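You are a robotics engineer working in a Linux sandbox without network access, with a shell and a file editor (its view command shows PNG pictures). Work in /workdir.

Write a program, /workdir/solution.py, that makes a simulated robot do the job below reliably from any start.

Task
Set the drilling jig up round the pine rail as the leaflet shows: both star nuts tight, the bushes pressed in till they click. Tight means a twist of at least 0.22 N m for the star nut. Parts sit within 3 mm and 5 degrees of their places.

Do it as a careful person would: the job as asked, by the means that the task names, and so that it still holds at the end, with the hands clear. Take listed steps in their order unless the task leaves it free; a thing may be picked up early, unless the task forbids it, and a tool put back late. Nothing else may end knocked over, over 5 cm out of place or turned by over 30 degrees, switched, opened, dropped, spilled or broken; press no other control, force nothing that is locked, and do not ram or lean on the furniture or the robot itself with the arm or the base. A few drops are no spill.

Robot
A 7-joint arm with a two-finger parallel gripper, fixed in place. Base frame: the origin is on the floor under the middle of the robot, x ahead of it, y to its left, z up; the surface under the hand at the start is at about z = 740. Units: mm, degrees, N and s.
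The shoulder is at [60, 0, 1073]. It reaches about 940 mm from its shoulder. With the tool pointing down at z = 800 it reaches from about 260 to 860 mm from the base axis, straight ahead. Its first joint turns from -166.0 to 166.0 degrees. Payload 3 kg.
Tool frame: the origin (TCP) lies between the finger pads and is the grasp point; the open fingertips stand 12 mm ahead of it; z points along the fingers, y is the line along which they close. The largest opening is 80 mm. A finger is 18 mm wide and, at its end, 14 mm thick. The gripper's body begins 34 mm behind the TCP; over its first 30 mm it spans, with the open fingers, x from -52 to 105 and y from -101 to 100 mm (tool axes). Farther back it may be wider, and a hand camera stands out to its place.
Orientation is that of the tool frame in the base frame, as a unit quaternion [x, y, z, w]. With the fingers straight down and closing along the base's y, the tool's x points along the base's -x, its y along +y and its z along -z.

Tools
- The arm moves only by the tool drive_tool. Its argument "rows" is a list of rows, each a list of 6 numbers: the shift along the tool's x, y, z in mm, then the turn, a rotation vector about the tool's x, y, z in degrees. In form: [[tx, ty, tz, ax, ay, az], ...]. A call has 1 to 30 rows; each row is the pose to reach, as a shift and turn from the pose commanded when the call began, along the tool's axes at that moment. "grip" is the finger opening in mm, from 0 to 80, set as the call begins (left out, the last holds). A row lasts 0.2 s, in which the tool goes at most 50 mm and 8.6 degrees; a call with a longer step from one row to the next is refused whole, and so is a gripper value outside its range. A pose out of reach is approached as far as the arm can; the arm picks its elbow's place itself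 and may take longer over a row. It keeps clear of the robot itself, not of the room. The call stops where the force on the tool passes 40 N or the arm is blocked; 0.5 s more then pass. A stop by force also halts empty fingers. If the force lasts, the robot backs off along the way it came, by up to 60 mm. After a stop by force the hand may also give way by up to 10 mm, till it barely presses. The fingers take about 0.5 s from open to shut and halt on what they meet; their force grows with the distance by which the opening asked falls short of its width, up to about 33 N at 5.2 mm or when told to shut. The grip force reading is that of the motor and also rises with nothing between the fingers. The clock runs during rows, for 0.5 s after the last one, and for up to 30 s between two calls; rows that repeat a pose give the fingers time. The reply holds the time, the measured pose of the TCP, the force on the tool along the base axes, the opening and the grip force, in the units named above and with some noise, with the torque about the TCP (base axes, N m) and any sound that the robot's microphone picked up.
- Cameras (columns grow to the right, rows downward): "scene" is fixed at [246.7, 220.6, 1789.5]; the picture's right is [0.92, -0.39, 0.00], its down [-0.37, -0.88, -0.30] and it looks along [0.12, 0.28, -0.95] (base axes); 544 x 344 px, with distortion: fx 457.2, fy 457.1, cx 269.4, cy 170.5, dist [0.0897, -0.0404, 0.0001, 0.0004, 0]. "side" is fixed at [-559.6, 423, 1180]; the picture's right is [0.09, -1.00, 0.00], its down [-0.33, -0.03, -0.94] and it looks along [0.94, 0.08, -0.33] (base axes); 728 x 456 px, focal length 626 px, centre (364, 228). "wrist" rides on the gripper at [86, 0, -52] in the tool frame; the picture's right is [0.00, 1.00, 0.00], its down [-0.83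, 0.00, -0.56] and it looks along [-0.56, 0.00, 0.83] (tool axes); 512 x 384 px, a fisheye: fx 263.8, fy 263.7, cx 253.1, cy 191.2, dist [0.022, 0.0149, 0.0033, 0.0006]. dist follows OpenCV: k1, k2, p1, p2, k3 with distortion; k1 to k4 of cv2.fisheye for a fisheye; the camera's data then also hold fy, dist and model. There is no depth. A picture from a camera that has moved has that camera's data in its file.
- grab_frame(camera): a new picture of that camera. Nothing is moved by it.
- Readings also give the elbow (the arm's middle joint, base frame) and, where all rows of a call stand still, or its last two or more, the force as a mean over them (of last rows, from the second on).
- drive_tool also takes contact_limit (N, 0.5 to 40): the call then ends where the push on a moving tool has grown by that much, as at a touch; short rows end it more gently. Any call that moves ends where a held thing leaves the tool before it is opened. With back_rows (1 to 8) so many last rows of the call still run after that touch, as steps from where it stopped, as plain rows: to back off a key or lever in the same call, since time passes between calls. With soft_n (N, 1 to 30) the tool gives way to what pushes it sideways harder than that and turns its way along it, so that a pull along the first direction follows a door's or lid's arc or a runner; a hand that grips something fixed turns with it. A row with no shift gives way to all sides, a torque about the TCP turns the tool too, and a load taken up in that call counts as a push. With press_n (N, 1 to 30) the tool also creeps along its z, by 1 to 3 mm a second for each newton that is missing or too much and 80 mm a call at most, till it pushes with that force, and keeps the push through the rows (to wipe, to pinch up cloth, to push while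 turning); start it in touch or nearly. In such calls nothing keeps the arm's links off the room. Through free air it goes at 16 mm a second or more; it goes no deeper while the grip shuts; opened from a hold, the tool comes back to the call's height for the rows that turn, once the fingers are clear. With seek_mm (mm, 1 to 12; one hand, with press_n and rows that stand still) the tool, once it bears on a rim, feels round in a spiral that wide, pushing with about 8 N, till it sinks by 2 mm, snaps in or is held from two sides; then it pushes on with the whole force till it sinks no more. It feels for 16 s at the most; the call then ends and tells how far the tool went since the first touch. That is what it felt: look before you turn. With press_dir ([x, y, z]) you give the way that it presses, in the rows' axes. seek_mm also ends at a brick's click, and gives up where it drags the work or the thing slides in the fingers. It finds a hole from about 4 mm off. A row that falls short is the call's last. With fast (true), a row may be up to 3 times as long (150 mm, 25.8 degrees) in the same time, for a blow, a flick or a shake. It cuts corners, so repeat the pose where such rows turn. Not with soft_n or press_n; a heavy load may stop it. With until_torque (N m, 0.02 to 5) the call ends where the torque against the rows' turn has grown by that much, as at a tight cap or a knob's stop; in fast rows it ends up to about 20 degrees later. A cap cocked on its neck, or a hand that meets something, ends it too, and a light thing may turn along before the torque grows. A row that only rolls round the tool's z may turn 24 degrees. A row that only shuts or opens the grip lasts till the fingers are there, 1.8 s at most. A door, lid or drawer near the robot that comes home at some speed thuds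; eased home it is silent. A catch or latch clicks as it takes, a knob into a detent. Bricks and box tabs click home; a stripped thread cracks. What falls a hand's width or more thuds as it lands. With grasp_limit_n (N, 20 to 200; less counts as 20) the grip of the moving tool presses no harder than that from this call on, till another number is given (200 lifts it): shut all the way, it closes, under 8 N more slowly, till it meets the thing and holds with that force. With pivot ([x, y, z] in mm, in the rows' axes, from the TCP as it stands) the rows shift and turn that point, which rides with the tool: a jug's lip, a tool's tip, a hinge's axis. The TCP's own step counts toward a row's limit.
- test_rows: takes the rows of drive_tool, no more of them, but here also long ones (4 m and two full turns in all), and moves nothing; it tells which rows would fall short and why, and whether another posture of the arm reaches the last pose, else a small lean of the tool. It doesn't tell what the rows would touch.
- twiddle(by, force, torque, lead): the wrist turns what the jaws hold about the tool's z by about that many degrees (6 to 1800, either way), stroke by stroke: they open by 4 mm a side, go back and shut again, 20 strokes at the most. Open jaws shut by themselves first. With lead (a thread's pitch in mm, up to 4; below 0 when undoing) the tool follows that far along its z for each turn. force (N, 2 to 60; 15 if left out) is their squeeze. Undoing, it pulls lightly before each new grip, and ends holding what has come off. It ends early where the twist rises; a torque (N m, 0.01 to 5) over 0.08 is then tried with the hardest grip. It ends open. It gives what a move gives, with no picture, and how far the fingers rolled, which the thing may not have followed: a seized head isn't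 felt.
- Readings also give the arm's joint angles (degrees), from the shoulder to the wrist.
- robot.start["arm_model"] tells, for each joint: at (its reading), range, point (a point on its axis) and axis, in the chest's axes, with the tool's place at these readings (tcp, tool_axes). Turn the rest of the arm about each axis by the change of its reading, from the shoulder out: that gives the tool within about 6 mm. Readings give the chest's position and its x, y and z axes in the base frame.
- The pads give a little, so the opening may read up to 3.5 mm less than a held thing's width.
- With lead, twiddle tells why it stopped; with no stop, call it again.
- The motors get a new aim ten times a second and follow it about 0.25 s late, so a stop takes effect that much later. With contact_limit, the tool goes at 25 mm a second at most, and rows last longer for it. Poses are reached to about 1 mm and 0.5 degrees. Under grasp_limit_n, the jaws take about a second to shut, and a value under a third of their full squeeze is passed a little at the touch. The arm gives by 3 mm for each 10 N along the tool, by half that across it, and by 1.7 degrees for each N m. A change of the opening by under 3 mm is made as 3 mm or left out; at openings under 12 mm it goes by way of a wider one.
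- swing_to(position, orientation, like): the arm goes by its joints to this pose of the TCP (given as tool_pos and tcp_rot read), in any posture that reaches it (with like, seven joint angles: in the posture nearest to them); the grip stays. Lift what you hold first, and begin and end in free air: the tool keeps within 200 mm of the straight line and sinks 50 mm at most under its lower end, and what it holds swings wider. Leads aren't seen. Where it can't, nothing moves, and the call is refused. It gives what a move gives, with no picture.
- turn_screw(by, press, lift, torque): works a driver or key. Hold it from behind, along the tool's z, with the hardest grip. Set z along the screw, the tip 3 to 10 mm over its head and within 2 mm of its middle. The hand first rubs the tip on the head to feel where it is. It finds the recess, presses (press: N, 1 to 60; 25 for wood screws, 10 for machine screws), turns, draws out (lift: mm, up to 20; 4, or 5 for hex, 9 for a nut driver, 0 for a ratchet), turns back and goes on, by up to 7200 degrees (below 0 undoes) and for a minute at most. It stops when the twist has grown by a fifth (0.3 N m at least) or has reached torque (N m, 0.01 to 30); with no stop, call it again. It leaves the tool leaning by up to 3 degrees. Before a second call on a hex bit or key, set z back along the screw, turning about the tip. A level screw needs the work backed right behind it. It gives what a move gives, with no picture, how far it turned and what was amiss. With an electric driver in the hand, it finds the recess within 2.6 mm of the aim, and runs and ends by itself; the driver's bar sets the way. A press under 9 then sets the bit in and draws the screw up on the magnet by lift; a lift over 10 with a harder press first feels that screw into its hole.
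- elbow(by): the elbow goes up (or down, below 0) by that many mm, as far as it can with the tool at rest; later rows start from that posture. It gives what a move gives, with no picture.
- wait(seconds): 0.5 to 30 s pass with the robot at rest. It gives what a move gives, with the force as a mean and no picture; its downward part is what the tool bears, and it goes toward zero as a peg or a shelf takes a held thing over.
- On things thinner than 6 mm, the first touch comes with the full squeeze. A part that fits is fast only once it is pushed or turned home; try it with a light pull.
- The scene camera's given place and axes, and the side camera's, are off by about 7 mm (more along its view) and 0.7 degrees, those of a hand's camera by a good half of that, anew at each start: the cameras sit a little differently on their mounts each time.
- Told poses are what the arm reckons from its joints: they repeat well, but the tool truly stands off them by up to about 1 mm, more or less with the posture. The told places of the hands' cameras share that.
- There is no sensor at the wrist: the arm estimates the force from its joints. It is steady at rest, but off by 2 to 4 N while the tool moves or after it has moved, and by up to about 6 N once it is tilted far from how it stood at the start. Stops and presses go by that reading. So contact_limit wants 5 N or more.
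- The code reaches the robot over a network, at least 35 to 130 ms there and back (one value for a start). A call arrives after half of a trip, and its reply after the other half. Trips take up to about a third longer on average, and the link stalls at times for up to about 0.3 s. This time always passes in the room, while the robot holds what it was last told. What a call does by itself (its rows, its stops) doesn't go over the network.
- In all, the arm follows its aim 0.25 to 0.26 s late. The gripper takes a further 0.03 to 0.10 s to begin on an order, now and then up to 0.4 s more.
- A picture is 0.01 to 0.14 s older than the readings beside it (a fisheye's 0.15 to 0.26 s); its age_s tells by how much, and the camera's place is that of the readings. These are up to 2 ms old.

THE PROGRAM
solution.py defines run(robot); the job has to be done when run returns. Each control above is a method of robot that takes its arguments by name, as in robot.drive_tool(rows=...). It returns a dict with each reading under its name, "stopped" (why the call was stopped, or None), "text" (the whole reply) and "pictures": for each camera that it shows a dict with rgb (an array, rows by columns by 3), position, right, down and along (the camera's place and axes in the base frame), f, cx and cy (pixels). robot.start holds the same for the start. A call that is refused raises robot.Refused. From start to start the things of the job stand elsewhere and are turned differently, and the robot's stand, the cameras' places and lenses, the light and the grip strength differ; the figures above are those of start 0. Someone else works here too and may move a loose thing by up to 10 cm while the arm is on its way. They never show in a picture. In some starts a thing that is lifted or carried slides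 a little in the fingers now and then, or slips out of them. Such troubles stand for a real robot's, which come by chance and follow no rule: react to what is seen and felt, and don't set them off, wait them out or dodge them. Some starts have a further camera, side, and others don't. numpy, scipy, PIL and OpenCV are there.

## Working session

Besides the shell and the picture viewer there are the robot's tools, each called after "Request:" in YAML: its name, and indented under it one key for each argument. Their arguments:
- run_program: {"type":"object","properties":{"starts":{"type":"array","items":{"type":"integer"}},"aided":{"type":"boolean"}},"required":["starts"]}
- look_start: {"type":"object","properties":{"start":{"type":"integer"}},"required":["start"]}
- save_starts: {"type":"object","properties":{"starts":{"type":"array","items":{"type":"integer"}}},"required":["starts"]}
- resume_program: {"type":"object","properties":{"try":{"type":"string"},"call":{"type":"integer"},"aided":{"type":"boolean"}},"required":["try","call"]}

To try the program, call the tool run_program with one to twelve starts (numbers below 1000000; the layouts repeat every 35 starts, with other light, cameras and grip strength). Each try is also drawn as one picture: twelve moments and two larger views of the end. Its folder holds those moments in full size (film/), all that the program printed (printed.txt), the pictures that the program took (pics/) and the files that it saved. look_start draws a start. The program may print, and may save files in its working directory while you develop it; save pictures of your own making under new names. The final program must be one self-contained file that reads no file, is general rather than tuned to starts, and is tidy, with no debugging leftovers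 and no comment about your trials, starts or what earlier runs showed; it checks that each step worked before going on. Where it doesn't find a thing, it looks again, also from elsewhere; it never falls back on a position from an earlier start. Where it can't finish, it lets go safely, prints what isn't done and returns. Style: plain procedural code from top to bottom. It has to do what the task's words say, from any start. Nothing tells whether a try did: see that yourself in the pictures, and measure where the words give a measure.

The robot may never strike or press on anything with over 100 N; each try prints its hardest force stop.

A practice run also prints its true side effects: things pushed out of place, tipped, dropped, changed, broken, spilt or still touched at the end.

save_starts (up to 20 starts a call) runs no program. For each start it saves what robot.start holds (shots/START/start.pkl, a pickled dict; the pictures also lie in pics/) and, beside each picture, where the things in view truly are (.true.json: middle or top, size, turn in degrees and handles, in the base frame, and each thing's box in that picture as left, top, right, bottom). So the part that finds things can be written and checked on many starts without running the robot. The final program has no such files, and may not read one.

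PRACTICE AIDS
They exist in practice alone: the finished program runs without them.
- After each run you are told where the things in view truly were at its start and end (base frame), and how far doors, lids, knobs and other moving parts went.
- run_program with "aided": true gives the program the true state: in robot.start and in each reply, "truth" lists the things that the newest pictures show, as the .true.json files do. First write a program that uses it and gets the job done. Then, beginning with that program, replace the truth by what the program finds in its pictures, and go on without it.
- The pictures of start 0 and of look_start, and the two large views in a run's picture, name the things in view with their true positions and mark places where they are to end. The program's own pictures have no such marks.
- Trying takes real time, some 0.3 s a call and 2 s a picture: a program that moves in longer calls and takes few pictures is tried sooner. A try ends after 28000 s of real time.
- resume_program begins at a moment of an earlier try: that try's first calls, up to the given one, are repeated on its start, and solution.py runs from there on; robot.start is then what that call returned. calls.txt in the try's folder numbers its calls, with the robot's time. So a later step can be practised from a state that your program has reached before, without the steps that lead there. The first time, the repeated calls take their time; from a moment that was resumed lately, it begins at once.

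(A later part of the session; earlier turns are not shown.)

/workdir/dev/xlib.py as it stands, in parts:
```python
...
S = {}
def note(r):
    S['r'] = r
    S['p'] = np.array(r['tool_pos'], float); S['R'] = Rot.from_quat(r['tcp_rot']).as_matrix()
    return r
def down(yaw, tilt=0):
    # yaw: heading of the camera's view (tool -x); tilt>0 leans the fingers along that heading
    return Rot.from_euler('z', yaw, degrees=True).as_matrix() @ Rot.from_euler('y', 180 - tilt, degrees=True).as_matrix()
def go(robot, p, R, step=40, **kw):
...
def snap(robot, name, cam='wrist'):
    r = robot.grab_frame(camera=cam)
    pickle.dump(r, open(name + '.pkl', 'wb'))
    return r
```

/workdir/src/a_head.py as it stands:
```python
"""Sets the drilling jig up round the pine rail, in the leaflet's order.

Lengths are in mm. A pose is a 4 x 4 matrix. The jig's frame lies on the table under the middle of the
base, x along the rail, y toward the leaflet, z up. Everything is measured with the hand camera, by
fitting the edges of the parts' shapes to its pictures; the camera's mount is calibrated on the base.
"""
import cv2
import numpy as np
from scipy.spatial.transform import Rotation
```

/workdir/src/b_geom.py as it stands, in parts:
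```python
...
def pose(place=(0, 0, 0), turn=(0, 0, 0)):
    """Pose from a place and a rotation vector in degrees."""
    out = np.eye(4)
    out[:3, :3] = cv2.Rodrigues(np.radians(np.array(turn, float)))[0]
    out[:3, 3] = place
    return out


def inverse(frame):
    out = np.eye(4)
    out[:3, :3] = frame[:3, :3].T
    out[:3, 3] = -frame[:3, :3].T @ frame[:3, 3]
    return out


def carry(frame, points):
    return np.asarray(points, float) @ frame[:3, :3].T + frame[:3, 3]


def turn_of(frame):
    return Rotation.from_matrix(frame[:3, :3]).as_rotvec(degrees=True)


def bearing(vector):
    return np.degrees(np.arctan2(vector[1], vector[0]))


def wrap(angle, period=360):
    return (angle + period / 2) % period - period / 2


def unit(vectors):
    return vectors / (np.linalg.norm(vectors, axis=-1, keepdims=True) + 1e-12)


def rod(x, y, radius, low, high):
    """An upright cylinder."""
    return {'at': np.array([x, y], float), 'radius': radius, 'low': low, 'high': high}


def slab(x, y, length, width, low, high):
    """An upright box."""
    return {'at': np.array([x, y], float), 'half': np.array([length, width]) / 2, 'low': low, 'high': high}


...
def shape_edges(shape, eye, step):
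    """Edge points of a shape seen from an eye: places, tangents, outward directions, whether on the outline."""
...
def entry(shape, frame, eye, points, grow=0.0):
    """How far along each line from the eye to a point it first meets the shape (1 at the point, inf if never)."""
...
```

View /workdir/dev/t.png

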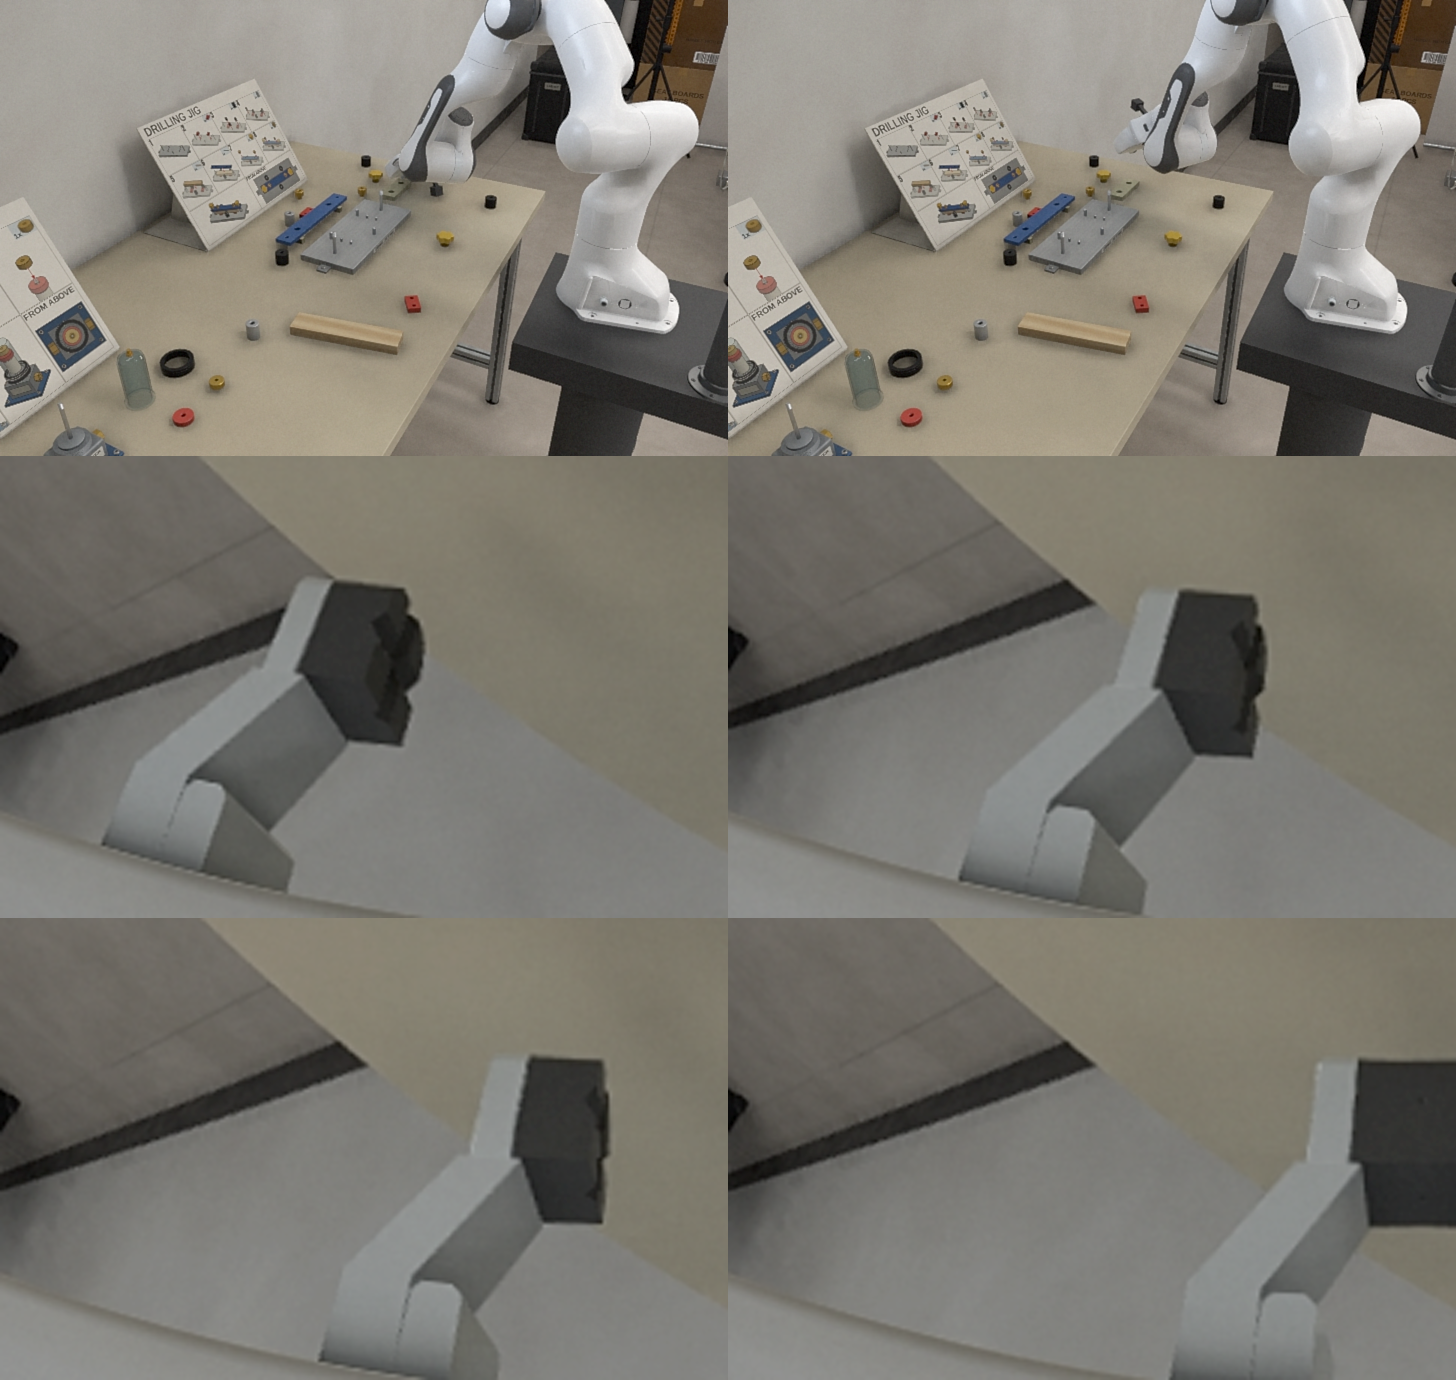

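```bash
cd /workdir; cat > dev/x4.py <<'E'
def touch(robot, dz, lim=5):
    d = S['R'].T @ np.array([0, 0, -dz]); n = int(dz / 2)
    return note(robot.drive_tool(rows=[list(map(float, np.r_[d * (k + 1) / n, 0, 0, 0])) for k in range(n)], contact_limit=lim))
def run(robot):
    note(robot.start)
    go(robot, [560, 200, 900], down(0), grip=0)
    stud = np.array([582, 118.])
    for x, y in [(0, -51), (0, -75), (10, -75), (20, -75), (26, -75), (32, -75), (38, -75), (-10, -75), (-20, -75), (-26, -75), (-32, -75), (-40, -75), (-50, -75), (0, -90), (0, -100), (0, -106)]:
        p = stud - (down(0) @ [x, y, 0])[:2]
        go(robot, [*p, 785], down(0))
        r = touch(robot, 26 if y < -60 else 16)
        print('P', (down(0).T @ (np.r_[stud, 809.5] - S['p'])).round(1), bool(r['stopped']), r['ft_force'])
        go(robot, [*p, 785], down(0))
    go(robot, [600, 200, 900], down(0))
    for head, tilt in [(27, 20), (27, 30), (27, 36), (27, 42), (27, 48), (117, 0), (207, -30), (207, -45), (207, -52), (207, -58)]:
        go(robot, [800, 380, 840] if tilt else [700, 300, 880], down(head, tilt)); robot.elbow(by=200)
        if not tilt: continue
        go(robot, [800, 380, 790], down(head, tilt))
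        r = touch(robot, 42)
        print('P', head, tilt, r['tool_pos'], bool(r['stopped']), r['ft_force'], r['torque'], r['joint angles'])
        if tilt in (42, -45): snap(robot, 'side%d' % abs(tilt), 'side')
        go(robot, [800, 380, 840], down(head, tilt))
E
cat dev/xlib.py dev/x4.py | sed "s/^    print('go'.*//" > solution.py
```

```text
(no output)
```

Request:
run_program:
  starts: [2]

```text
start 2: the program ran to its end; ended at 148 s after 99 calls; force stops 1, the hardest at 40 N; side effects: none; picture: runs/007_start2/film.png
truly, at the start (base frame, mm): rest pad middle [742.0, -29.0, 746.0], turned -178.0 degrees; rest pad middle [363.0, 198.0, 746.0], turned 33.0 degrees; round locating stop middle [756.0, -366.0, 753.0], turned 15.0 degrees; round locating stop middle [359.0, -278.0, 753.0], turned 62.0 degrees; round locating stop middle [676.0, 181.0, 753.0], turned 17.0 degrees; pine rail blank middle [432.0, 338.0, 750.0], turned -169.0 degrees; spacer sleeve middle [756.0, 31.0, 756.0], turned 91.0 degrees; spacer sleeve middle [581.0, 414.0, 756.0], turned -87.0 degrees; drill plate middle [705.0, 5.0, 759.0], turned -90.0 degrees; drill bush middle [675.0, -186.0, 751.0], turned 126.0 degrees; drill bush middle [812.0, -98.0, 751.0], turned -19.0 degrees; star nut middle [683.0, -281.0, 754.0], turned -86.0 degrees; star nut middle [392.0, -48.0, 754.0], turned 133.0 degrees
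truly, at the end (base frame, mm): rest pad middle [742.0, -29.0, 746.0], turned -178.0 degrees; rest pad middle [363.0, 198.0, 746.0], turned 33.0 degrees; round locating stop middle [756.0, -366.0, 753.0], turned 15.0 degrees; round locating stop middle [359.0, -278.0, 753.0], turned 62.0 degrees; round locating stop middle [676.0, 181.0, 753.0], turned 17.0 degrees; pine rail blank middle [432.0, 338.0, 750.0], turned -169.0 degrees; spacer sleeve middle [756.0, 31.0, 756.0], turned 91.0 degrees; spacer sleeve middle [581.0, 414.0, 756.0], turned -87.0 degrees; drill plate middle [705.0, 5.0, 759.0], turned -90.0 degrees; drill bush middle [675.0, -186.0, 751.0], turned 126.0 degrees; drill bush middle [812.0, -98.0, 751.0], turned -19.0 degrees; star nut middle [683.0, -281.0, 754.0], turned -86.0 degrees; star nut middle [392.0, -48.0, 754.0], turned 133.0 degrees; lock ring middle [647.0, 538.0, 748.0], turned -90.0 degrees; filter bowl middle [647.0, 625.0, 791.0], turned -90.0 degrees; thumb nut middle [557.0, 545.0, 747.0], turned -90.0 degrees
P [  0.1 -51.2 -34.2] True [0.6, 1.0, 1.9]
P [ -0.  -75.3 -34.3] True [-0.2, 0.5, 1.0]
P [  9.5 -74.7 -33.8] True [-0.1, -0.3, 2.4]
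P [ 21.5 -75.9 -41.8] True [-0.6, -0.6, 1.4]
P [ 25.8 -74.7 -50.8] False [-0.7, -0.5, 2.0]
P [ 32.5 -75.3 -50.2] False [-1.3, -0.7, 2.1]
P [ 38.2 -75.9 -50.3] False [0.0, -1.2, 2.5]
P [ -9.6 -75.6 -34.2] True [-1.2, 0.0, 2.6]
P [-19.3 -74.8 -35.7] True [-0.6, 0.0, 0.5]
P [-25.4 -74.8 -49.4] False [0.3, 0.6, 1.9]
P [-31.8 -75.6 -50.3] False [-0.5, 0.4, 2.1]
P [-38.7 -75.2 -50.4] False [-0.6, -0.7, 2.8]
P [-49.8 -74.9 -50.5] False [0.4, -0.1, 2.4]
P [  0.9 -90.5 -35.3] True [-0.2, -0.7, 2.2]
P [   0.7 -100.7  -41.1] True [-1.7, 2.0, 5.6]
P [  -0.  -105.7  -50.3] False [-0.1, -0.8, 3.4]
P 27 20 [800.4, 380.5, 754.1] True [-1.0, 0.1, 1.5] [0.06, -0.01, -0.23] [24.2, 72.3, 5.0, 56.0, -7.6, 31.8, 3.7]
P 27 30 [800.1, 380.3, 754.5] True [-0.6, 0.3, 2.7] [-0.02, 0.11, -0.23] [24.3, 69.5, 3.6, 66.1, -8.5, 14.6, 5.5]
P 27 36 [799.7, 380.8, 755.6] True [-1.3, 0.4, 1.3] [0.04, 0.01, -0.41] [25.0, 69.5, 2.1, 69.2, -9.0, 5.6, 6.3]
P 27 42 [800.3, 380.1, 766.8] True [-1.0, 0.8, 0.3] [-0.13, 0.12, -0.29] [26.4, 68.8, -0.4, 72.5, -8.4, -3.2, 8.1]
P 27 48 [799.9, 380.4, 777.6] True [-0.7, 0.2, 3.1] [-0.15, 0.3, -0.37] [27.6, 68.8, -2.2, 74.5, -7.4, -11.3, 8.6]
P 207 -30 [799.7, 379.2, 754.8] True [-2.1, 0.5, 3.0] [-0.1, 0.0, -0.17] [20.9, 69.8, 7.9, 65.8, -18.0, 15.7, -169.1]
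P 207 -45 [800.1, 380.4, 754.6] True [-3.3, -0.4, 3.7] [0.02, 0.2, -0.19] [26.2, 71.9, -2.9, 69.9, -22.2, -7.6, -157.3]
P 207 -52 [800.9, 380.9, 758.5] True [-1.6, 0.4, 0.3] [-0.01, 0.03, -0.37] [31.0, 74.6, -11.6, 69.0, -21.0, -17.0, -150.4]
P 207 -58 [800.4, 381.2, 784.3] True [-1.4, 0.3, 0.0] [0.05, -0.06, -0.33] [36.2, 74.4, -19.7, 71.6, -16.5, -24.6, -147.0]
```

```bash
cd /workdir; R=$(ls -d runs/* | tail -1); echo $R; cut -c1-200 $R/printed.txt | head -17;  python3 - <<E
import pickle,cv2,numpy as np
g=lambda n,c='wrist':pickle.load(open('$R/'+n+'.pkl','rb'))['pictures'][c]['rgb'][:,:,::-1]
a=np.hstack([g('side42','side')[80:380,80:480],g('side45','side')[80:380,80:480]])
cv2.imwrite('dev/t.png',cv2.resize(a,None,fx=2,fy=2,interpolation=cv2.INTER_CUBIC))
E
```

```text
runs/007_start2
P [  0.1 -51.2 -34.2] True [0.6, 1.0, 1.9]
P [ -0.  -75.3 -34.3] True [-0.2, 0.5, 1.0]
P [  9.5 -74.7 -33.8] True [-0.1, -0.3, 2.4]
P [ 21.5 -75.9 -41.8] True [-0.6, -0.6, 1.4]
P [ 25.8 -74.7 -50.8] False [-0.7, -0.5, 2.0]
P [ 32.5 -75.3 -50.2] False [-1.3, -0.7, 2.1]
P [ 38.2 -75.9 -50.3] False [0.0, -1.2, 2.5]
P [ -9.6 -75.6 -34.2] True [-1.2, 0.0, 2.6]
P [-19.3 -74.8 -35.7] True [-0.6, 0.0, 0.5]
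P [-25.4 -74.8 -49.4] False [0.3, 0.6, 1.9]
P [-31.8 -75.6 -50.3] False [-0.5, 0.4, 2.1]
P [-38.7 -75.2 -50.4] False [-0.6, -0.7, 2.8]
P [-49.8 -74.9 -50.5] False [0.4, -0.1, 2.4]
P [  0.9 -90.5 -35.3] True [-0.2, -0.7, 2.2]
P [   0.7 -100.7  -41.1] True [-1.7, 2.0, 5.6]
P [  -0.  -105.7  -50.3] False [-0.1, -0.8, 3.4]
P 27 20 [800.4, 380.5, 754.1] True [-1.0, 0.1, 1.5] [0.06, -0.01, -0.23] [24.2, 72.3, 5.0, 56.0, -7.6, 31.8, 3.7]
```

View /workdir/dev/t.png

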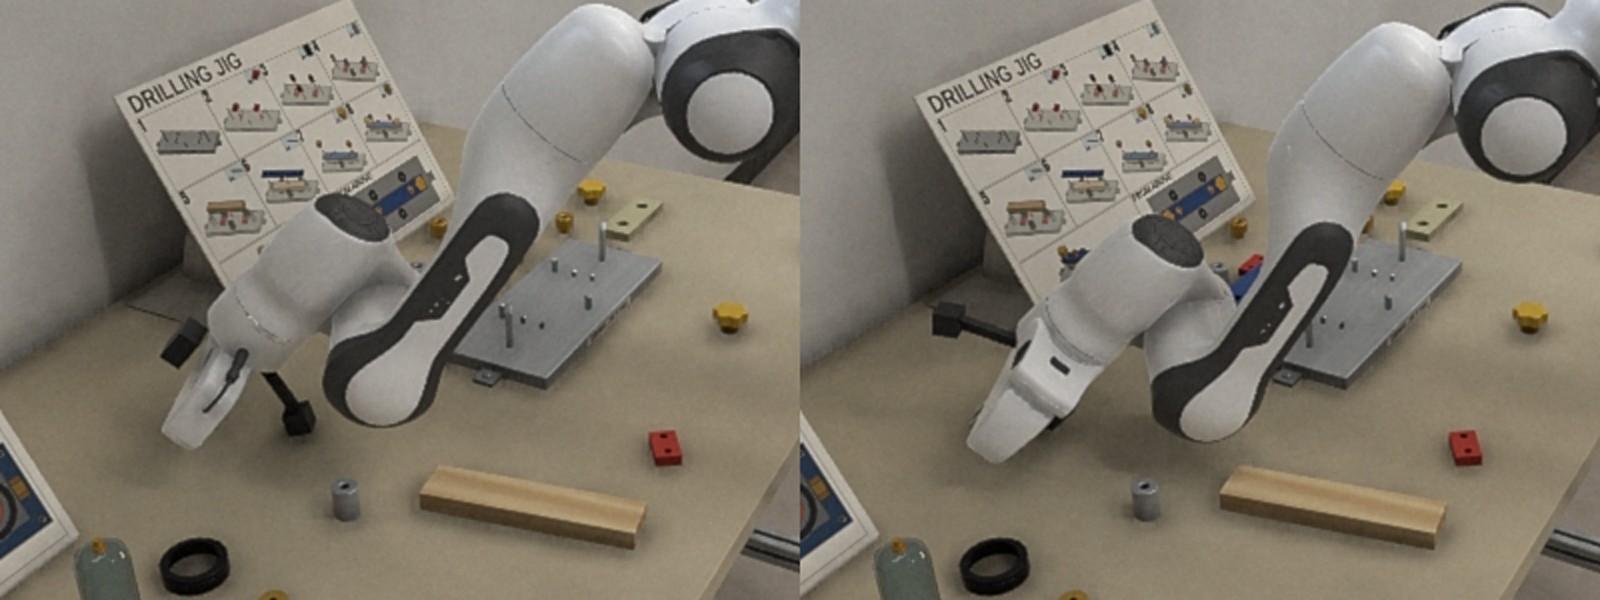

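```bash
cd /workdir; cat > src/d_cam.py <<'E'

# ---------------------------------------------------------------- the hand camera

def told_camera(picture):
    out = np.eye(4)
    out[:3, :3] = Rotation.from_matrix(np.c_[picture['right'], picture['down'], picture['along']]).as_matrix()
    out[:3, 3] = picture['position']
    return out


def bend(lens, angle):
    k, square = lens['dist'], angle * angle
    return angle * (1 + square * (k[0] + square * (k[1] + square * (k[2] + square * k[3]))))


def project(lens, points):
    """Pixels of points given in the camera's frame."""
    aside = np.hypot(points[..., 0], points[..., 1]) + 1e-9
    scale = bend(lens, np.minimum(np.arctan2(aside, points[..., 2]), 1.6)) / aside
    return np.stack([lens['cx'] + lens['f'] * scale * points[..., 0],
                     lens['cy'] + lens['fy'] * scale * points[..., 1]], -1)


def pixel_rays(lens, shape):
    """The unit ray of every pixel, in the camera's frame."""
    x, y = np.meshgrid((np.arange(shape[1]) - lens['cx']) / lens['f'], (np.arange(shape[0]) - lens['cy']) / lens['fy'])
    bent = np.hypot(x, y) + 1e-9
    angles = np.linspace(0, 1.6, 800)
    angle = np.interp(bent, bend(lens, angles), angles)
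    return np.stack([x / bent * np.sin(angle), y / bent * np.sin(angle), np.cos(angle)], -1)


def sample(image, pixels, how=cv2.INTER_LINEAR):
    """The image's values at any array of pixels."""
    flat = pixels.reshape(-1, 2).astype(np.float32)
    count = len(flat)
    flat = np.vstack([flat, np.zeros((1000 - count % 1000, 2), np.float32)]).reshape(-1, 1000, 2)
    values = cv2.remap(image, flat, None, how, borderMode=cv2.BORDER_REPLICATE)
    return values.reshape((-1,) + image.shape[2:])[:count].reshape(pixels.shape[:-1] + image.shape[2:])


def finger_shape(opening):
    """The fingers and the underside of the hand, in the tool's frame, as they hide things."""
    shape = [slab(0, 0, 44, 204, -70, -33)]
    for side in (-1, 1):
        shape += [slab(0, side * (opening / 2 + 7), 19, 15, -12, 12.5),
                  slab(0, side * (opening / 2 + 15), 21, 16, -19, -9),
                  slab(0, side * (opening / 2 + 20), 23, 27, -34, -17)]
    return shape


def camera_of(world, view):
    return view['tool'] @ world['mount']


def in_frame(view, pixels, border):
    rows, columns = view['image'].shape[:2]
    return ((pixels[..., 0] > border) & (pixels[..., 0] < columns - 1 - border) & (pixels[..., 1] > border)
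            & (pixels[..., 1] < rows - 1 - border)
            & (np.hypot(pixels[..., 0] - columns / 2, pixels[..., 1] - rows / 2) < 0.585 * columns))


def seen_edges(world, view, shape, frame, covers, step):
    """The edge points of a shape that show in a view: places in its frame, pixels, outward normals, outline flags."""
    camera = camera_of(world, view)
    eye = camera[:3, 3]
    local = inverse(camera) @ frame
    points, tangents, outward, outline = shape_edges(shape, carry(inverse(frame), eye), step)
    pixels = project(world['lens'], carry(local, points))
    along = unit(project(world['lens'], carry(local, points + 0.1 * tangents)) - pixels)
    normals = np.c_[along[:, 1], -along[:, 0]]
    out = project(world['lens'], carry(local, points + 0.1 * outward)) - pixels
    normals *= np.where(np.sum(normals * out, 1) < 0, -1, 1)[:, None]
    placed = carry(frame, points)
    keep = in_frame(view, pixels, 5) & (entry(shape, frame, eye, placed, -0.4) > 0.99)
    keep &= entry(finger_shape(view['opening']), view['tool'], eye, placed, 0.8) > 1
    for cover, cover_frame in covers:
        keep &= entry(cover, cover_frame, eye, placed, 0.6) > 1
    return points[keep], pixels[keep], normals[keep], outline[keep]


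def find_edges(image, pixels, normals, reach):
    """Along each normal, the distance in pixels to the likeliest edge, and that edge's contrast."""
    steps = np.arange(-reach - 1, reach + 1.01, 0.5)
    along = np.c_[-normals[:, 1], normals[:, 0]]
    line = pixels[:, None] + steps[None, :, None] * normals[:, None]
    profile = sum(sample(image, line + k * along[:, None], cv2.INTER_CUBIC) for k in (-1, 0, 1)) / 3
    change = profile[:, 2:] - profile[:, :-2]
    grey = change.mean(2, keepdims=True)
    slope = np.sqrt(3 * grey[..., 0] ** 2 + 4 * np.sum((change - grey) ** 2, 2))
    steps = steps[1:-1]
    peak = (slope[:, 1:-1] >= slope[:, :-2]) & (slope[:, 1:-1] >= slope[:, 2:])
    score = peak * np.sqrt(slope[:, 1:-1]) * np.exp(-0.5 * (steps[1:-1] / (0.8 * reach)) ** 2)
    best, row = score.argmax(1) + 1, np.arange(len(pixels))
    a, b, c = slope[row, best - 1], slope[row, best], slope[row, best + 1]
    return steps[best] + np.clip(0.25 * (a - c) / (a - 2 * b + c - 1e-9), -0.5, 0.5), b * (score.max(1) > 0)


def fit_edges(world, views, shape, placing, spread, reaches, covers=(), step=1.5):
    """Finds the numbers for which placing(numbers, index of view) lays the shape's edges on the pictures' edges.

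    The numbers start at zero and are expected within their spread. Returns them, the share of the outline
    that met an edge, and the count of edge points in sight.
    """
    spread = np.array(spread, float)
    numbers = np.zeros(len(spread))
    share, count = 0.0, 0
    for reach in reaches:
        normal, pull = np.diag(1 / spread ** 2), -numbers / spread ** 2
        met, rows = [], []
        for index, view in enumerate(views):
            frame = placing(numbers, index)
            points, pixels, normals, outline = seen_edges(world, view, shape, frame, covers, step)
            if len(points) < 6:
                continue
            offset, contrast = find_edges(view['image'], pixels, normals, reach)
            back = inverse(camera_of(world, view))
            slopes = np.zeros((len(points), len(spread)))
            for k in range(len(spread)):
                moved = placing(numbers + 0.01 * (np.arange(len(spread)) == k), index)
                if not np.array_equal(moved, frame):
                    slopes[:, k] = np.sum((project(world['lens'], carry(back @ moved, points)) - pixels) * normals, 1) / 0.01
            trust = np.clip(contrast / view['grain'] / 4 - 0.5, 0, 1) * np.where(outline, 1, 0.6)
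            rows.append((slopes, offset, trust))
            met.append(((np.abs(offset) < 1.2) & (contrast > 2.5 * view['grain']))[outline])
        if not rows:
            return numbers, 0.0, 0
        slopes, offset, trust = (np.concatenate(column) for column in zip(*rows))
        change = np.zeros(len(spread))
        for width in (0.6 * reach, 0.35 * reach, 0.3 * reach):
            weight = trust / (1 + ((offset - slopes @ change) / width) ** 2) ** 2 / (0.5 * reach) ** 2
            change = np.linalg.solve(normal + slopes.T @ (slopes * weight[:, None]), pull + slopes.T @ (weight * offset))
        numbers = numbers + change
        met = np.concatenate(met)
        share, count = (met.mean() if len(met) else 0.0), len(offset)
    return numbers, share, count


def make_view(world, picture, opening):
    image = picture['rgb'].astype(np.float32)
    rough = np.abs(image[:, 1:] - image[:, :-1]).sum(2)
    return {'image': image, 'opening': opening, 'grain': max(0.8, 0.35 * float(np.median(rough))),
            'tool': told_camera(picture) @ inverse(world['told_mount'])}

E
cat > dev/g2.py <<'E'
exec(''.join(open('src/'+f).read() for f in('a_head.py','b_geom.py','d_cam.py')))
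import pickle
st=pickle.load(open('shots/2/start.pkl','rb'));p0=st['pictures']['wrist']
T0=pose(st['tool_pos']);T0[:3,:3]=Rotation.from_quat(st['tcp_rot']).as_matrix()
W={'lens':p0,'told_mount':inverse(T0)@told_camera(p0)}
W['mount']=W['told_mount']@pose((1.6,-3.69,-3.16),(.11,-.12,.11));print(W['told_mount'].round(4),W['mount'].round(4))
ld=lambda f,o=80:make_view(W,pickle.load(open(f+'.pkl','rb'))['pictures']['wrist'],o)
def draw(view,items,c,half=40,z=6):
    u=project(p0,carry(inverse(camera_of(W,view)),c)).astype(int)
    im=cv2.getRectSubPix(view['image'],(2*half+1,2*half+1),(float(u[0]),float(u[1])))
    im=cv2.resize((255*(np.clip(im[:,:,::-1]/200,0,1))**.8).astype(np.uint8),None,fx=z,fy=z,interpolation=cv2.INTER_CUBIC)
    for sh,F in items:
        X,px,n,o=seen_edges(W,view,sh,F,[],1.2)
        for q,oo in zip(px,o): cv2.circle(im,tuple(((q-u+half+.5)*z).astype(int)),1,(0,0,255) if oo else (0,255,0),-1)
    return im
if __name__=='__main__':
    R='runs/005_start2/'
    from scipy.optimize import minimize
    out=[]
    for name,xy,yaw,mk,x0,vs in [('nut',(392,-48),133,lambda x:[rod(0,0,x[0],0,x[1]),dict(rod(0,0,x[2],x[1],28),lobes=x[3])],[10,14,17.5,2.5],['nut0','nut1','cal05']),
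        ('bush',(675,-186),0,lambda x:[rod(0,0,x[0],0,x[1]),rod(0,0,x[2],x[1],23),dict(rod(0,0,x[3],0,23),hole=1)],[7,10,11.5,4],['bush0','bush1','cal05'])]:
        V=[ld(R+v) for v in vs];print([v['grain'] for v in V])
        x=np.array(x0,float);F=[pose((*xy,740),(0,0,yaw))]*3
        for it in range(3):
            for k,v in enumerate(V):
                n,s,c=fit_edges(W,[v],mk(x),lambda n,i:F[k]@pose(n[:3],(0,0,n[3])),[3,3,.5,5],[4,3,2,2]);F[k]=F[k]@pose(n[:3],(0,0,n[3]))
            for j in range(4):
                def cost(a):
                    y=x.copy();y[j]=a;t=0
                    for v,f in zip(V,F):
                        X,px,n,o=seen_edges(W,v,mk(y),f,[],1);d,g=find_edges(v['image'],px,n,2);t+=np.mean(np.minimum(d*d,2))
                    return t
                A=x[j]+np.arange(-1.5,1.6,.1);x[j]=A[np.argmin([cost(a) for a in A])]
            print(name,x.round(2),[f[:3,3].round(1) for f in F],s)
        out.append(np.hstack([draw(v,[(mk(x),f)],f[:3,3]+[0,0,15],*((60,4) if k<2 else (24,10)))[:480,:480] for k,(v,f) in enumerate(zip(V,F))]))
    v=ld('runs/006_start2/fing24',24);v2=ld('runs/006_start2/fing80',80);row=[]
    for vv in (v,v2):
        m=entry(finger_shape(vv['opening']),vv['tool'],camera_of(W,vv)[:3,3],carry(camera_of(W,vv),pixel_rays(p0,(384,512))))<1e5
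        im=vv['image'][:,:,::-1].astype(np.uint8).copy();im[m&~cv2.erode(m.astype(np.uint8),np.ones((3,3))).astype(bool)]=(0,0,255)
        row.append(cv2.resize(im[240:,(136 if vv is v else 20):][:,:240],None,fx=3,fy=3))
    cv2.imwrite('dev/t.png',np.vstack(out+[np.hstack(row)]))
E
time python3 dev/g2.py
```

```text
[[-1.70000e-03 -8.27400e-01 -5.61700e-01  8.63021e+01]
 [ 1.00000e+00 -1.80000e-03 -3.00000e-04 -3.54800e-01]
 [-8.00000e-04 -5.61700e-01  8.27400e-01 -5.34000e+01]
 [ 0.00000e+00  0.00000e+00  0.00000e+00  1.00000e+00]] [[-4.40000e-03 -8.28400e-01 -5.60100e-01  9.11273e+01]
 [ 1.00000e+00 -3.80000e-03 -2.40000e-03  1.25280e+00]
 [-1.00000e-04 -5.60100e-01  8.28400e-01 -5.39432e+01]
 [ 0.00000e+00  0.00000e+00  0.00000e+00  1.00000e+00]]
[0.8, 0.8, 1.0499999999999998]
nut [ 9.9 15.  17.3  2.3] [array([391.4, -48.4, 739.6]), array([389.7, -48.7, 739.8]), array([389.2, -47. , 740. ])] 0.9407407407407408
nut [ 9.3 15.3 17.4  2.1] [array([391.1, -48.2, 739.7]), array([389. , -48.6, 739.6]), array([389.5, -47. , 739.8])] 0.9496402877697842
nut [ 9.2 15.6 17.4  2.1] [array([390.9, -48.2, 739.8]), array([388.9, -48.5, 739.6]), array([389.8, -47. , 739.7])] 0.9555555555555556
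[0.8, 0.8, 1.0499999999999998]
bush [ 6.   9.7 11.6  3.8] [array([ 673.2, -185.7,  740.5]), array([ 673.6, -184.5,  740.4]), array([ 674. , -186.6,  740.2])] 0.978494623655914
bush [ 6.2  9.9 11.6  3.5] [array([ 673.3, -185.7,  740.4]), array([ 673.7, -184.5,  740.6]), array([ 674.2, -186.1,  740.3])] 1.0
bush [ 6.1  9.8 11.6  3.5] [array([ 673.3, -185.7,  740.4]), array([ 673.5, -184.4,  740.8]), array([ 674.4, -185.9,  740.4])] 0.9887640449438202
real	0m3.664s
user	0m3.568s
sys	0m0.161s
```

View /workdir/dev/t.png

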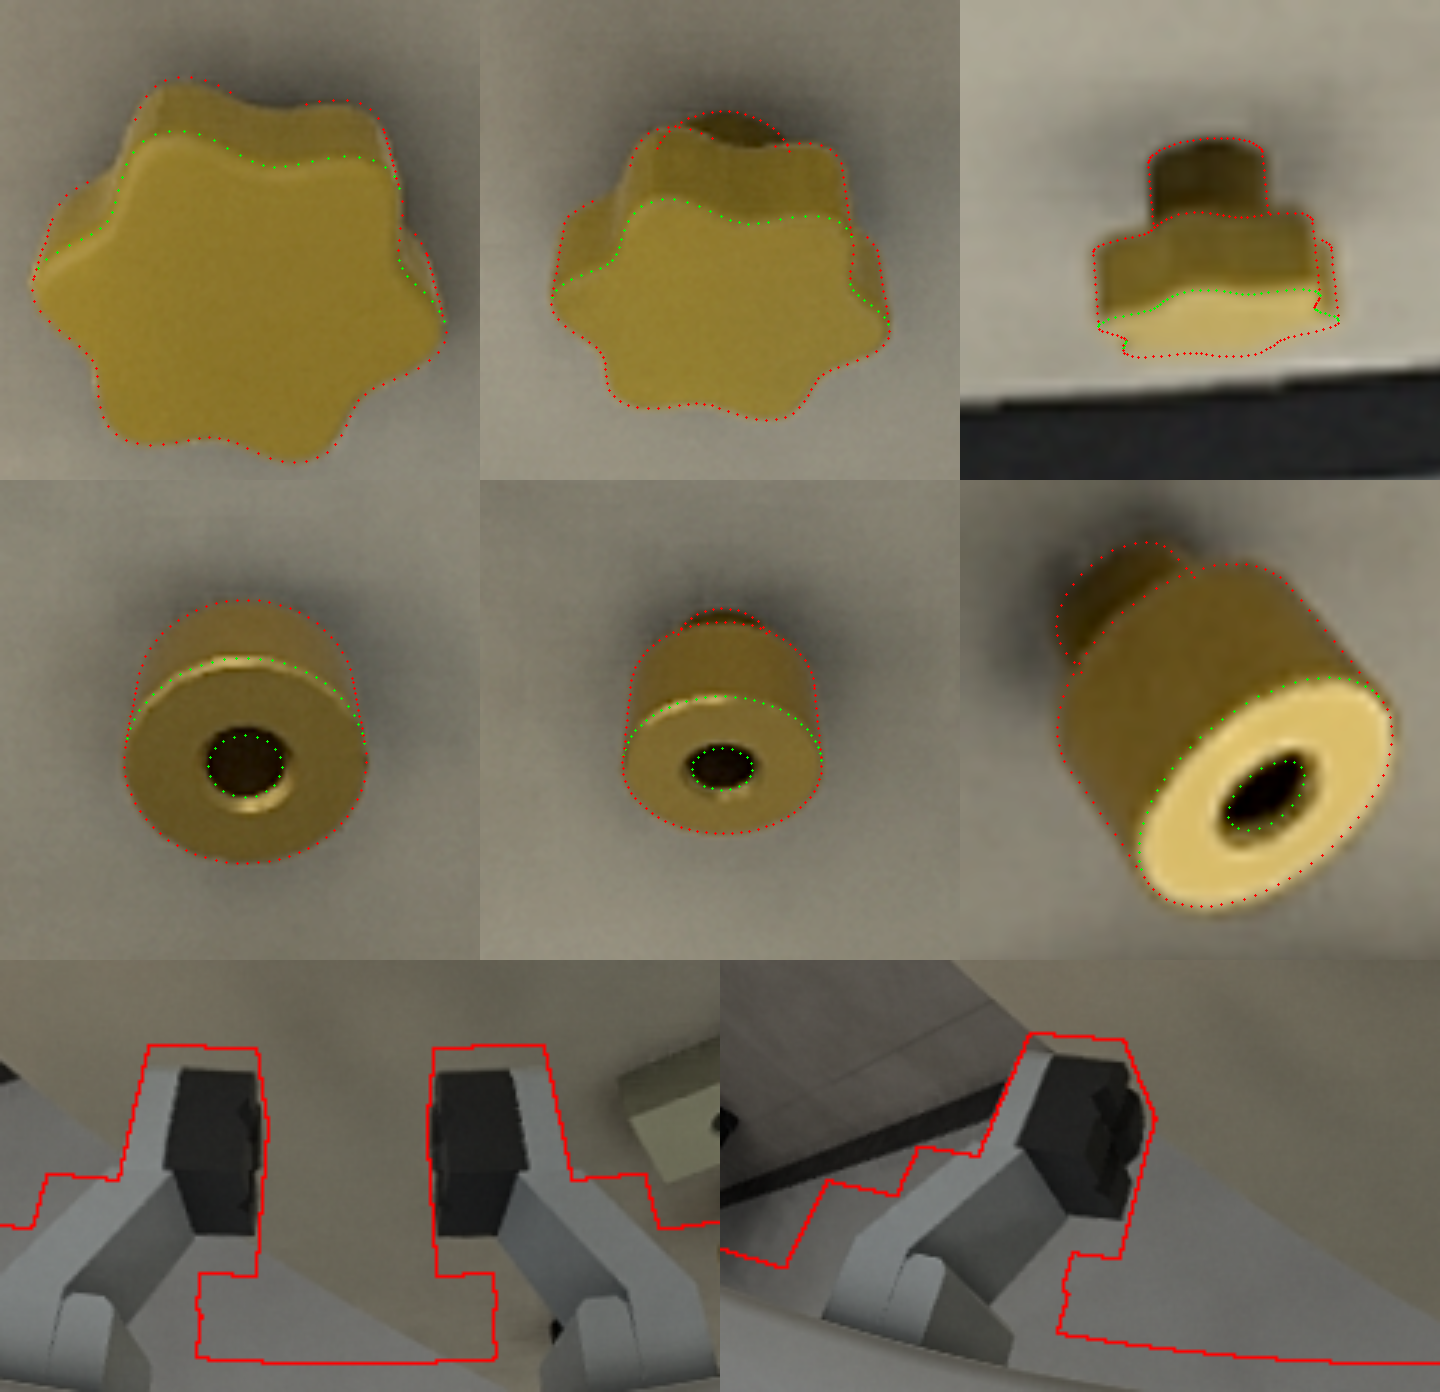

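```bash
cd /workdir; cat > src/e_move.py <<'E'

# ---------------------------------------------------------------- the arm

def hand_pose(stance):
    """The tool's pose for a stance: x, y, z, the heading that the camera faces, and the fingers' lean that way."""
    return pose(stance[:3], (0, 0, stance[3])) @ pose(turn=(0, 180 - stance[4], 0))


def stance_of(tool):
    heading = bearing(tool[:3, 1]) - 90
    ahead = tool[:2, 2] @ [np.cos(np.radians(heading)), np.sin(np.radians(heading))]
    return np.r_[tool[:3, 3], heading, np.degrees(np.arctan2(ahead, -tool[2, 2]))]


def azimuth(world, place):
    return bearing(np.asarray(place)[:2] - world['shoulder'][:2])


def radius(world, place):
    return np.linalg.norm(np.asarray(place)[..., :2] - world['shoulder'][:2], axis=-1)


def twist(world, stance):
    """The heading counted from the arm's direction, in the turn that the last joint can make."""
    return wrap(stance[3] - azimuth(world, stance) - 45) + 45


def arm_chain(world, angles):
    """The tool's pose, and the points and axes of the joints, at these joint angles."""
    model, frame, points, axes = world['arm'], world['chest'], [], []
    for point, axis, change in zip(model['point'], model['axis'], np.asarray(angles) - model['at']):
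        points.append(carry(frame, point))
        axes.append(frame[:3, :3] @ axis)
        link = pose(turn=np.multiply(axis, change))
        link[:3, 3] = point - link[:3, :3] @ point
        frame = frame @ link
    tool = pose(model['tcp'])
    tool[:3, :3] = np.transpose(model['tool_axes'])
    return frame @ tool, np.array(points), np.array(axes)


def posture(world, stance):
    """Joint angles that reach a stance with the elbow up and room to spare, or None."""
    goal = hand_pose(stance)
    aside = np.radians(twist(world, stance))
    angles = np.array([azimuth(world, stance), 35, 0, 100, 0, 45 - stance[4] * np.cos(aside), -np.degrees(aside)])
    free = [0, 1, 3, 4, 5, 6]
    for _ in range(40):
        tool, points, axes = arm_chain(world, angles)
        miss = np.r_[goal[:3, 3] - tool[:3, 3], 300 * cv2.Rodrigues(goal[:3, :3] @ tool[:3, :3].T)[0].ravel()]
        if np.linalg.norm(miss) < 0.5:
            low, high = np.transpose(world['arm']['range'])
            inside = np.all(angles > low + 5) and np.all(angles < high - 5) and abs(angles[4]) < 110
            return angles if inside else None
        slopes = np.c_[np.cross(axes, tool[:3, 3] - points), 300 * axes][free].T
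        step = np.degrees(np.linalg.solve(slopes.T @ slopes + 30 * np.eye(6), slopes.T @ miss))
        angles[free] += step * min(1, 20 / np.abs(step).max())
        angles[3] = max(angles[3], STRETCHED)
    return None


def note(world, reply):
    """Keeps a reply's readings."""
    world['reading'] = reply
    world['tool'] = pose(reply['tool_pos'])
    world['tool'][:3, :3] = Rotation.from_quat(reply['tcp_rot']).as_matrix()
    world['opening'] = reply['gripper_width']
    return reply


def drive(world, poses, **options):
    """One call of the arm through these poses of the tool."""
    back = inverse(world['tool'])
    rows = [[round(float(value), 3) for value in np.r_[(back @ goal)[:3, 3], turn_of(back @ goal)]] for goal in poses]
    return note(world, world['robot'].drive_tool(rows=rows, **options))


def stand(world, rows=2, **options):
    return drive(world, [world['tool']] * rows, **options)


def glide(world, stances, pace=40, **options):
    """Moves through stances on straight lines. Tells whether the tool got there."""
    last = stance_of(world['tool'])
    path = []
    for stance in stances:
        stance = np.array(stance, float)
        swing = wrap(azimuth(world, stance) - azimuth(world, last))
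        stance[3] = last[3] + swing + twist(world, stance) - twist(world, last)
        change = stance - last
        count = int(max(np.linalg.norm(change[:3]) / pace, np.hypot(change[3], change[4]) / 7)) + 1
        path += [last + change * (k + 1) / count for k in range(count)]
        last = stance
    path.insert(-1, 0.7 * path[-1] + 0.3 * (path[-2] if len(path) > 1 else path[-1]))
    path.append(last)
    for first in range(0, len(path), 30):
        poses = [hand_pose(stance) for stance in path[first:first + 30]]
        if drive(world, poses, **options)['stopped'] or gap(world, poses[-1]) > 8:
            return False
    return True


def gap(world, goal):
    """How far the tool stands from a pose, a degree counting as a millimetre."""
    miss = inverse(world['tool']) @ goal
    return max(np.linalg.norm(miss[:3, 3]), np.linalg.norm(turn_of(miss)))


def tidy_elbow(world, most=15):
    """Brings the elbow back over the line from shoulder to wrist, where it has wandered off to a side."""
    wrist = arm_chain(world, world['reading']['joint angles'])[1][5] - world['shoulder']
    elbow = np.array(world['reading']['elbow']) - world['shoulder']
    side = unit(np.cross(wrist, [0, 0, 1]))
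    if abs(np.degrees(np.arctan2(elbow @ side, elbow @ unit(np.cross(side, wrist))))) > most:
        note(world, world['robot'].elbow(by=150))


def look(world):
    """A settled picture of the hand camera."""
    picture = world['robot'].grab_frame(camera='wrist')['pictures']['wrist']
    return make_view(world, picture, world['opening'])


def begin(robot):
    start = robot.start
    world = {'robot': robot, 'arm': {key: np.array(value, float) for key, value in start['arm_model'].items()}}
    world['chest'] = pose(start['chest position'])
    world['chest'][:3, :3] = np.transpose(start['chest axes'])
    world['shoulder'] = carry(world['chest'], world['arm']['point'][1])
    note(world, start)
    picture = start['pictures']['wrist']
    world['lens'] = {key: picture[key] for key in ('f', 'fy', 'cx', 'cy', 'dist')}
    world['rays'] = pixel_rays(world['lens'], picture['rgb'].shape)
    world['told_mount'] = inverse(world['tool']) @ told_camera(picture)
    world['mount'] = world['told_mount']
    return world

E
cat > dev/x5.py <<'E'
import pickle
STRETCHED = 33
def run(robot):
    world = begin(robot)
    log = []
    def snap(tag):
        pic = robot.grab_frame(camera='wrist')
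        log.append((tag, pic['pictures']['wrist'], {k: v for k, v in world['reading'].items() if k not in ('pictures',)}))
        return pic['truth']
    sc = robot.start['pictures']['scene']
    hit = sc['position'] + sc['along'] * (740 - sc['position'][2]) / sc['along'][2]
    az = azimuth(world, hit)
    p = world['shoulder'][:2] + 430 * np.array([np.cos(np.radians(az)), np.sin(np.radians(az))])
    ok = glide(world, [np.r_[p, 1080, az, -15]]); tidy_elbow(world)
    truth = snap('over') + robot.start['truth']
    pl = [t for t in truth if t['name'] == 'drill plate'][0]
    J = pose((*pl['centre'][:2], 740), (0, 0, pl['yaw'])) @ pose((0, -123, 0))
    yaw = pl['yaw'] + 90
    print('hint', carry(inverse(J), hit).round(), ok)
    def cam_at(c, head, lean):
        T = hand_pose([0, 0, 0, yaw + head, lean])
        return np.r_[carry(J, c) - carry(T, world['mount'][:3, 3]), yaw + head, lean]
    for c, head, lean in [((-270, -150, 330), 0, -25), ((-270, 60, 330), 0, -25), ((0, 60, 330), 0, -25), ((270, 60, 330), 0, -25), ((270, -150, 330), 0, -25), ((0, -150, 330), 0, -25)]:
        st = cam_at(c, head, lean)
        ok = glide(world, [st]); tidy_elbow(world); snap('survey')
        if not ok or posture(world, st) is None: print(c, ok, posture(world, st), world['reading']['joint angles'])
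    for c, head, lean in [((0, -120, 180), 0, 0), ((-110, 0, 180), -80, 0), ((0, -20, 210), 0, -28), ((110, 0, 180), 80, 0), ((30, 110, 180), 160, 0)]:
        st = cam_at(c, head, lean)
        ok = glide(world, [st]); tidy_elbow(world); snap('cal')
        if not ok or posture(world, st) is None: print(c, ok, posture(world, st), world['reading']['joint angles'])
    pickle.dump((robot.start, J, log), open('log.pkl', 'wb'))
E
cat src/a_head.py src/b_geom.py src/d_cam.py src/e_move.py dev/x5.py > solution.py
```

```text
(no output)
```

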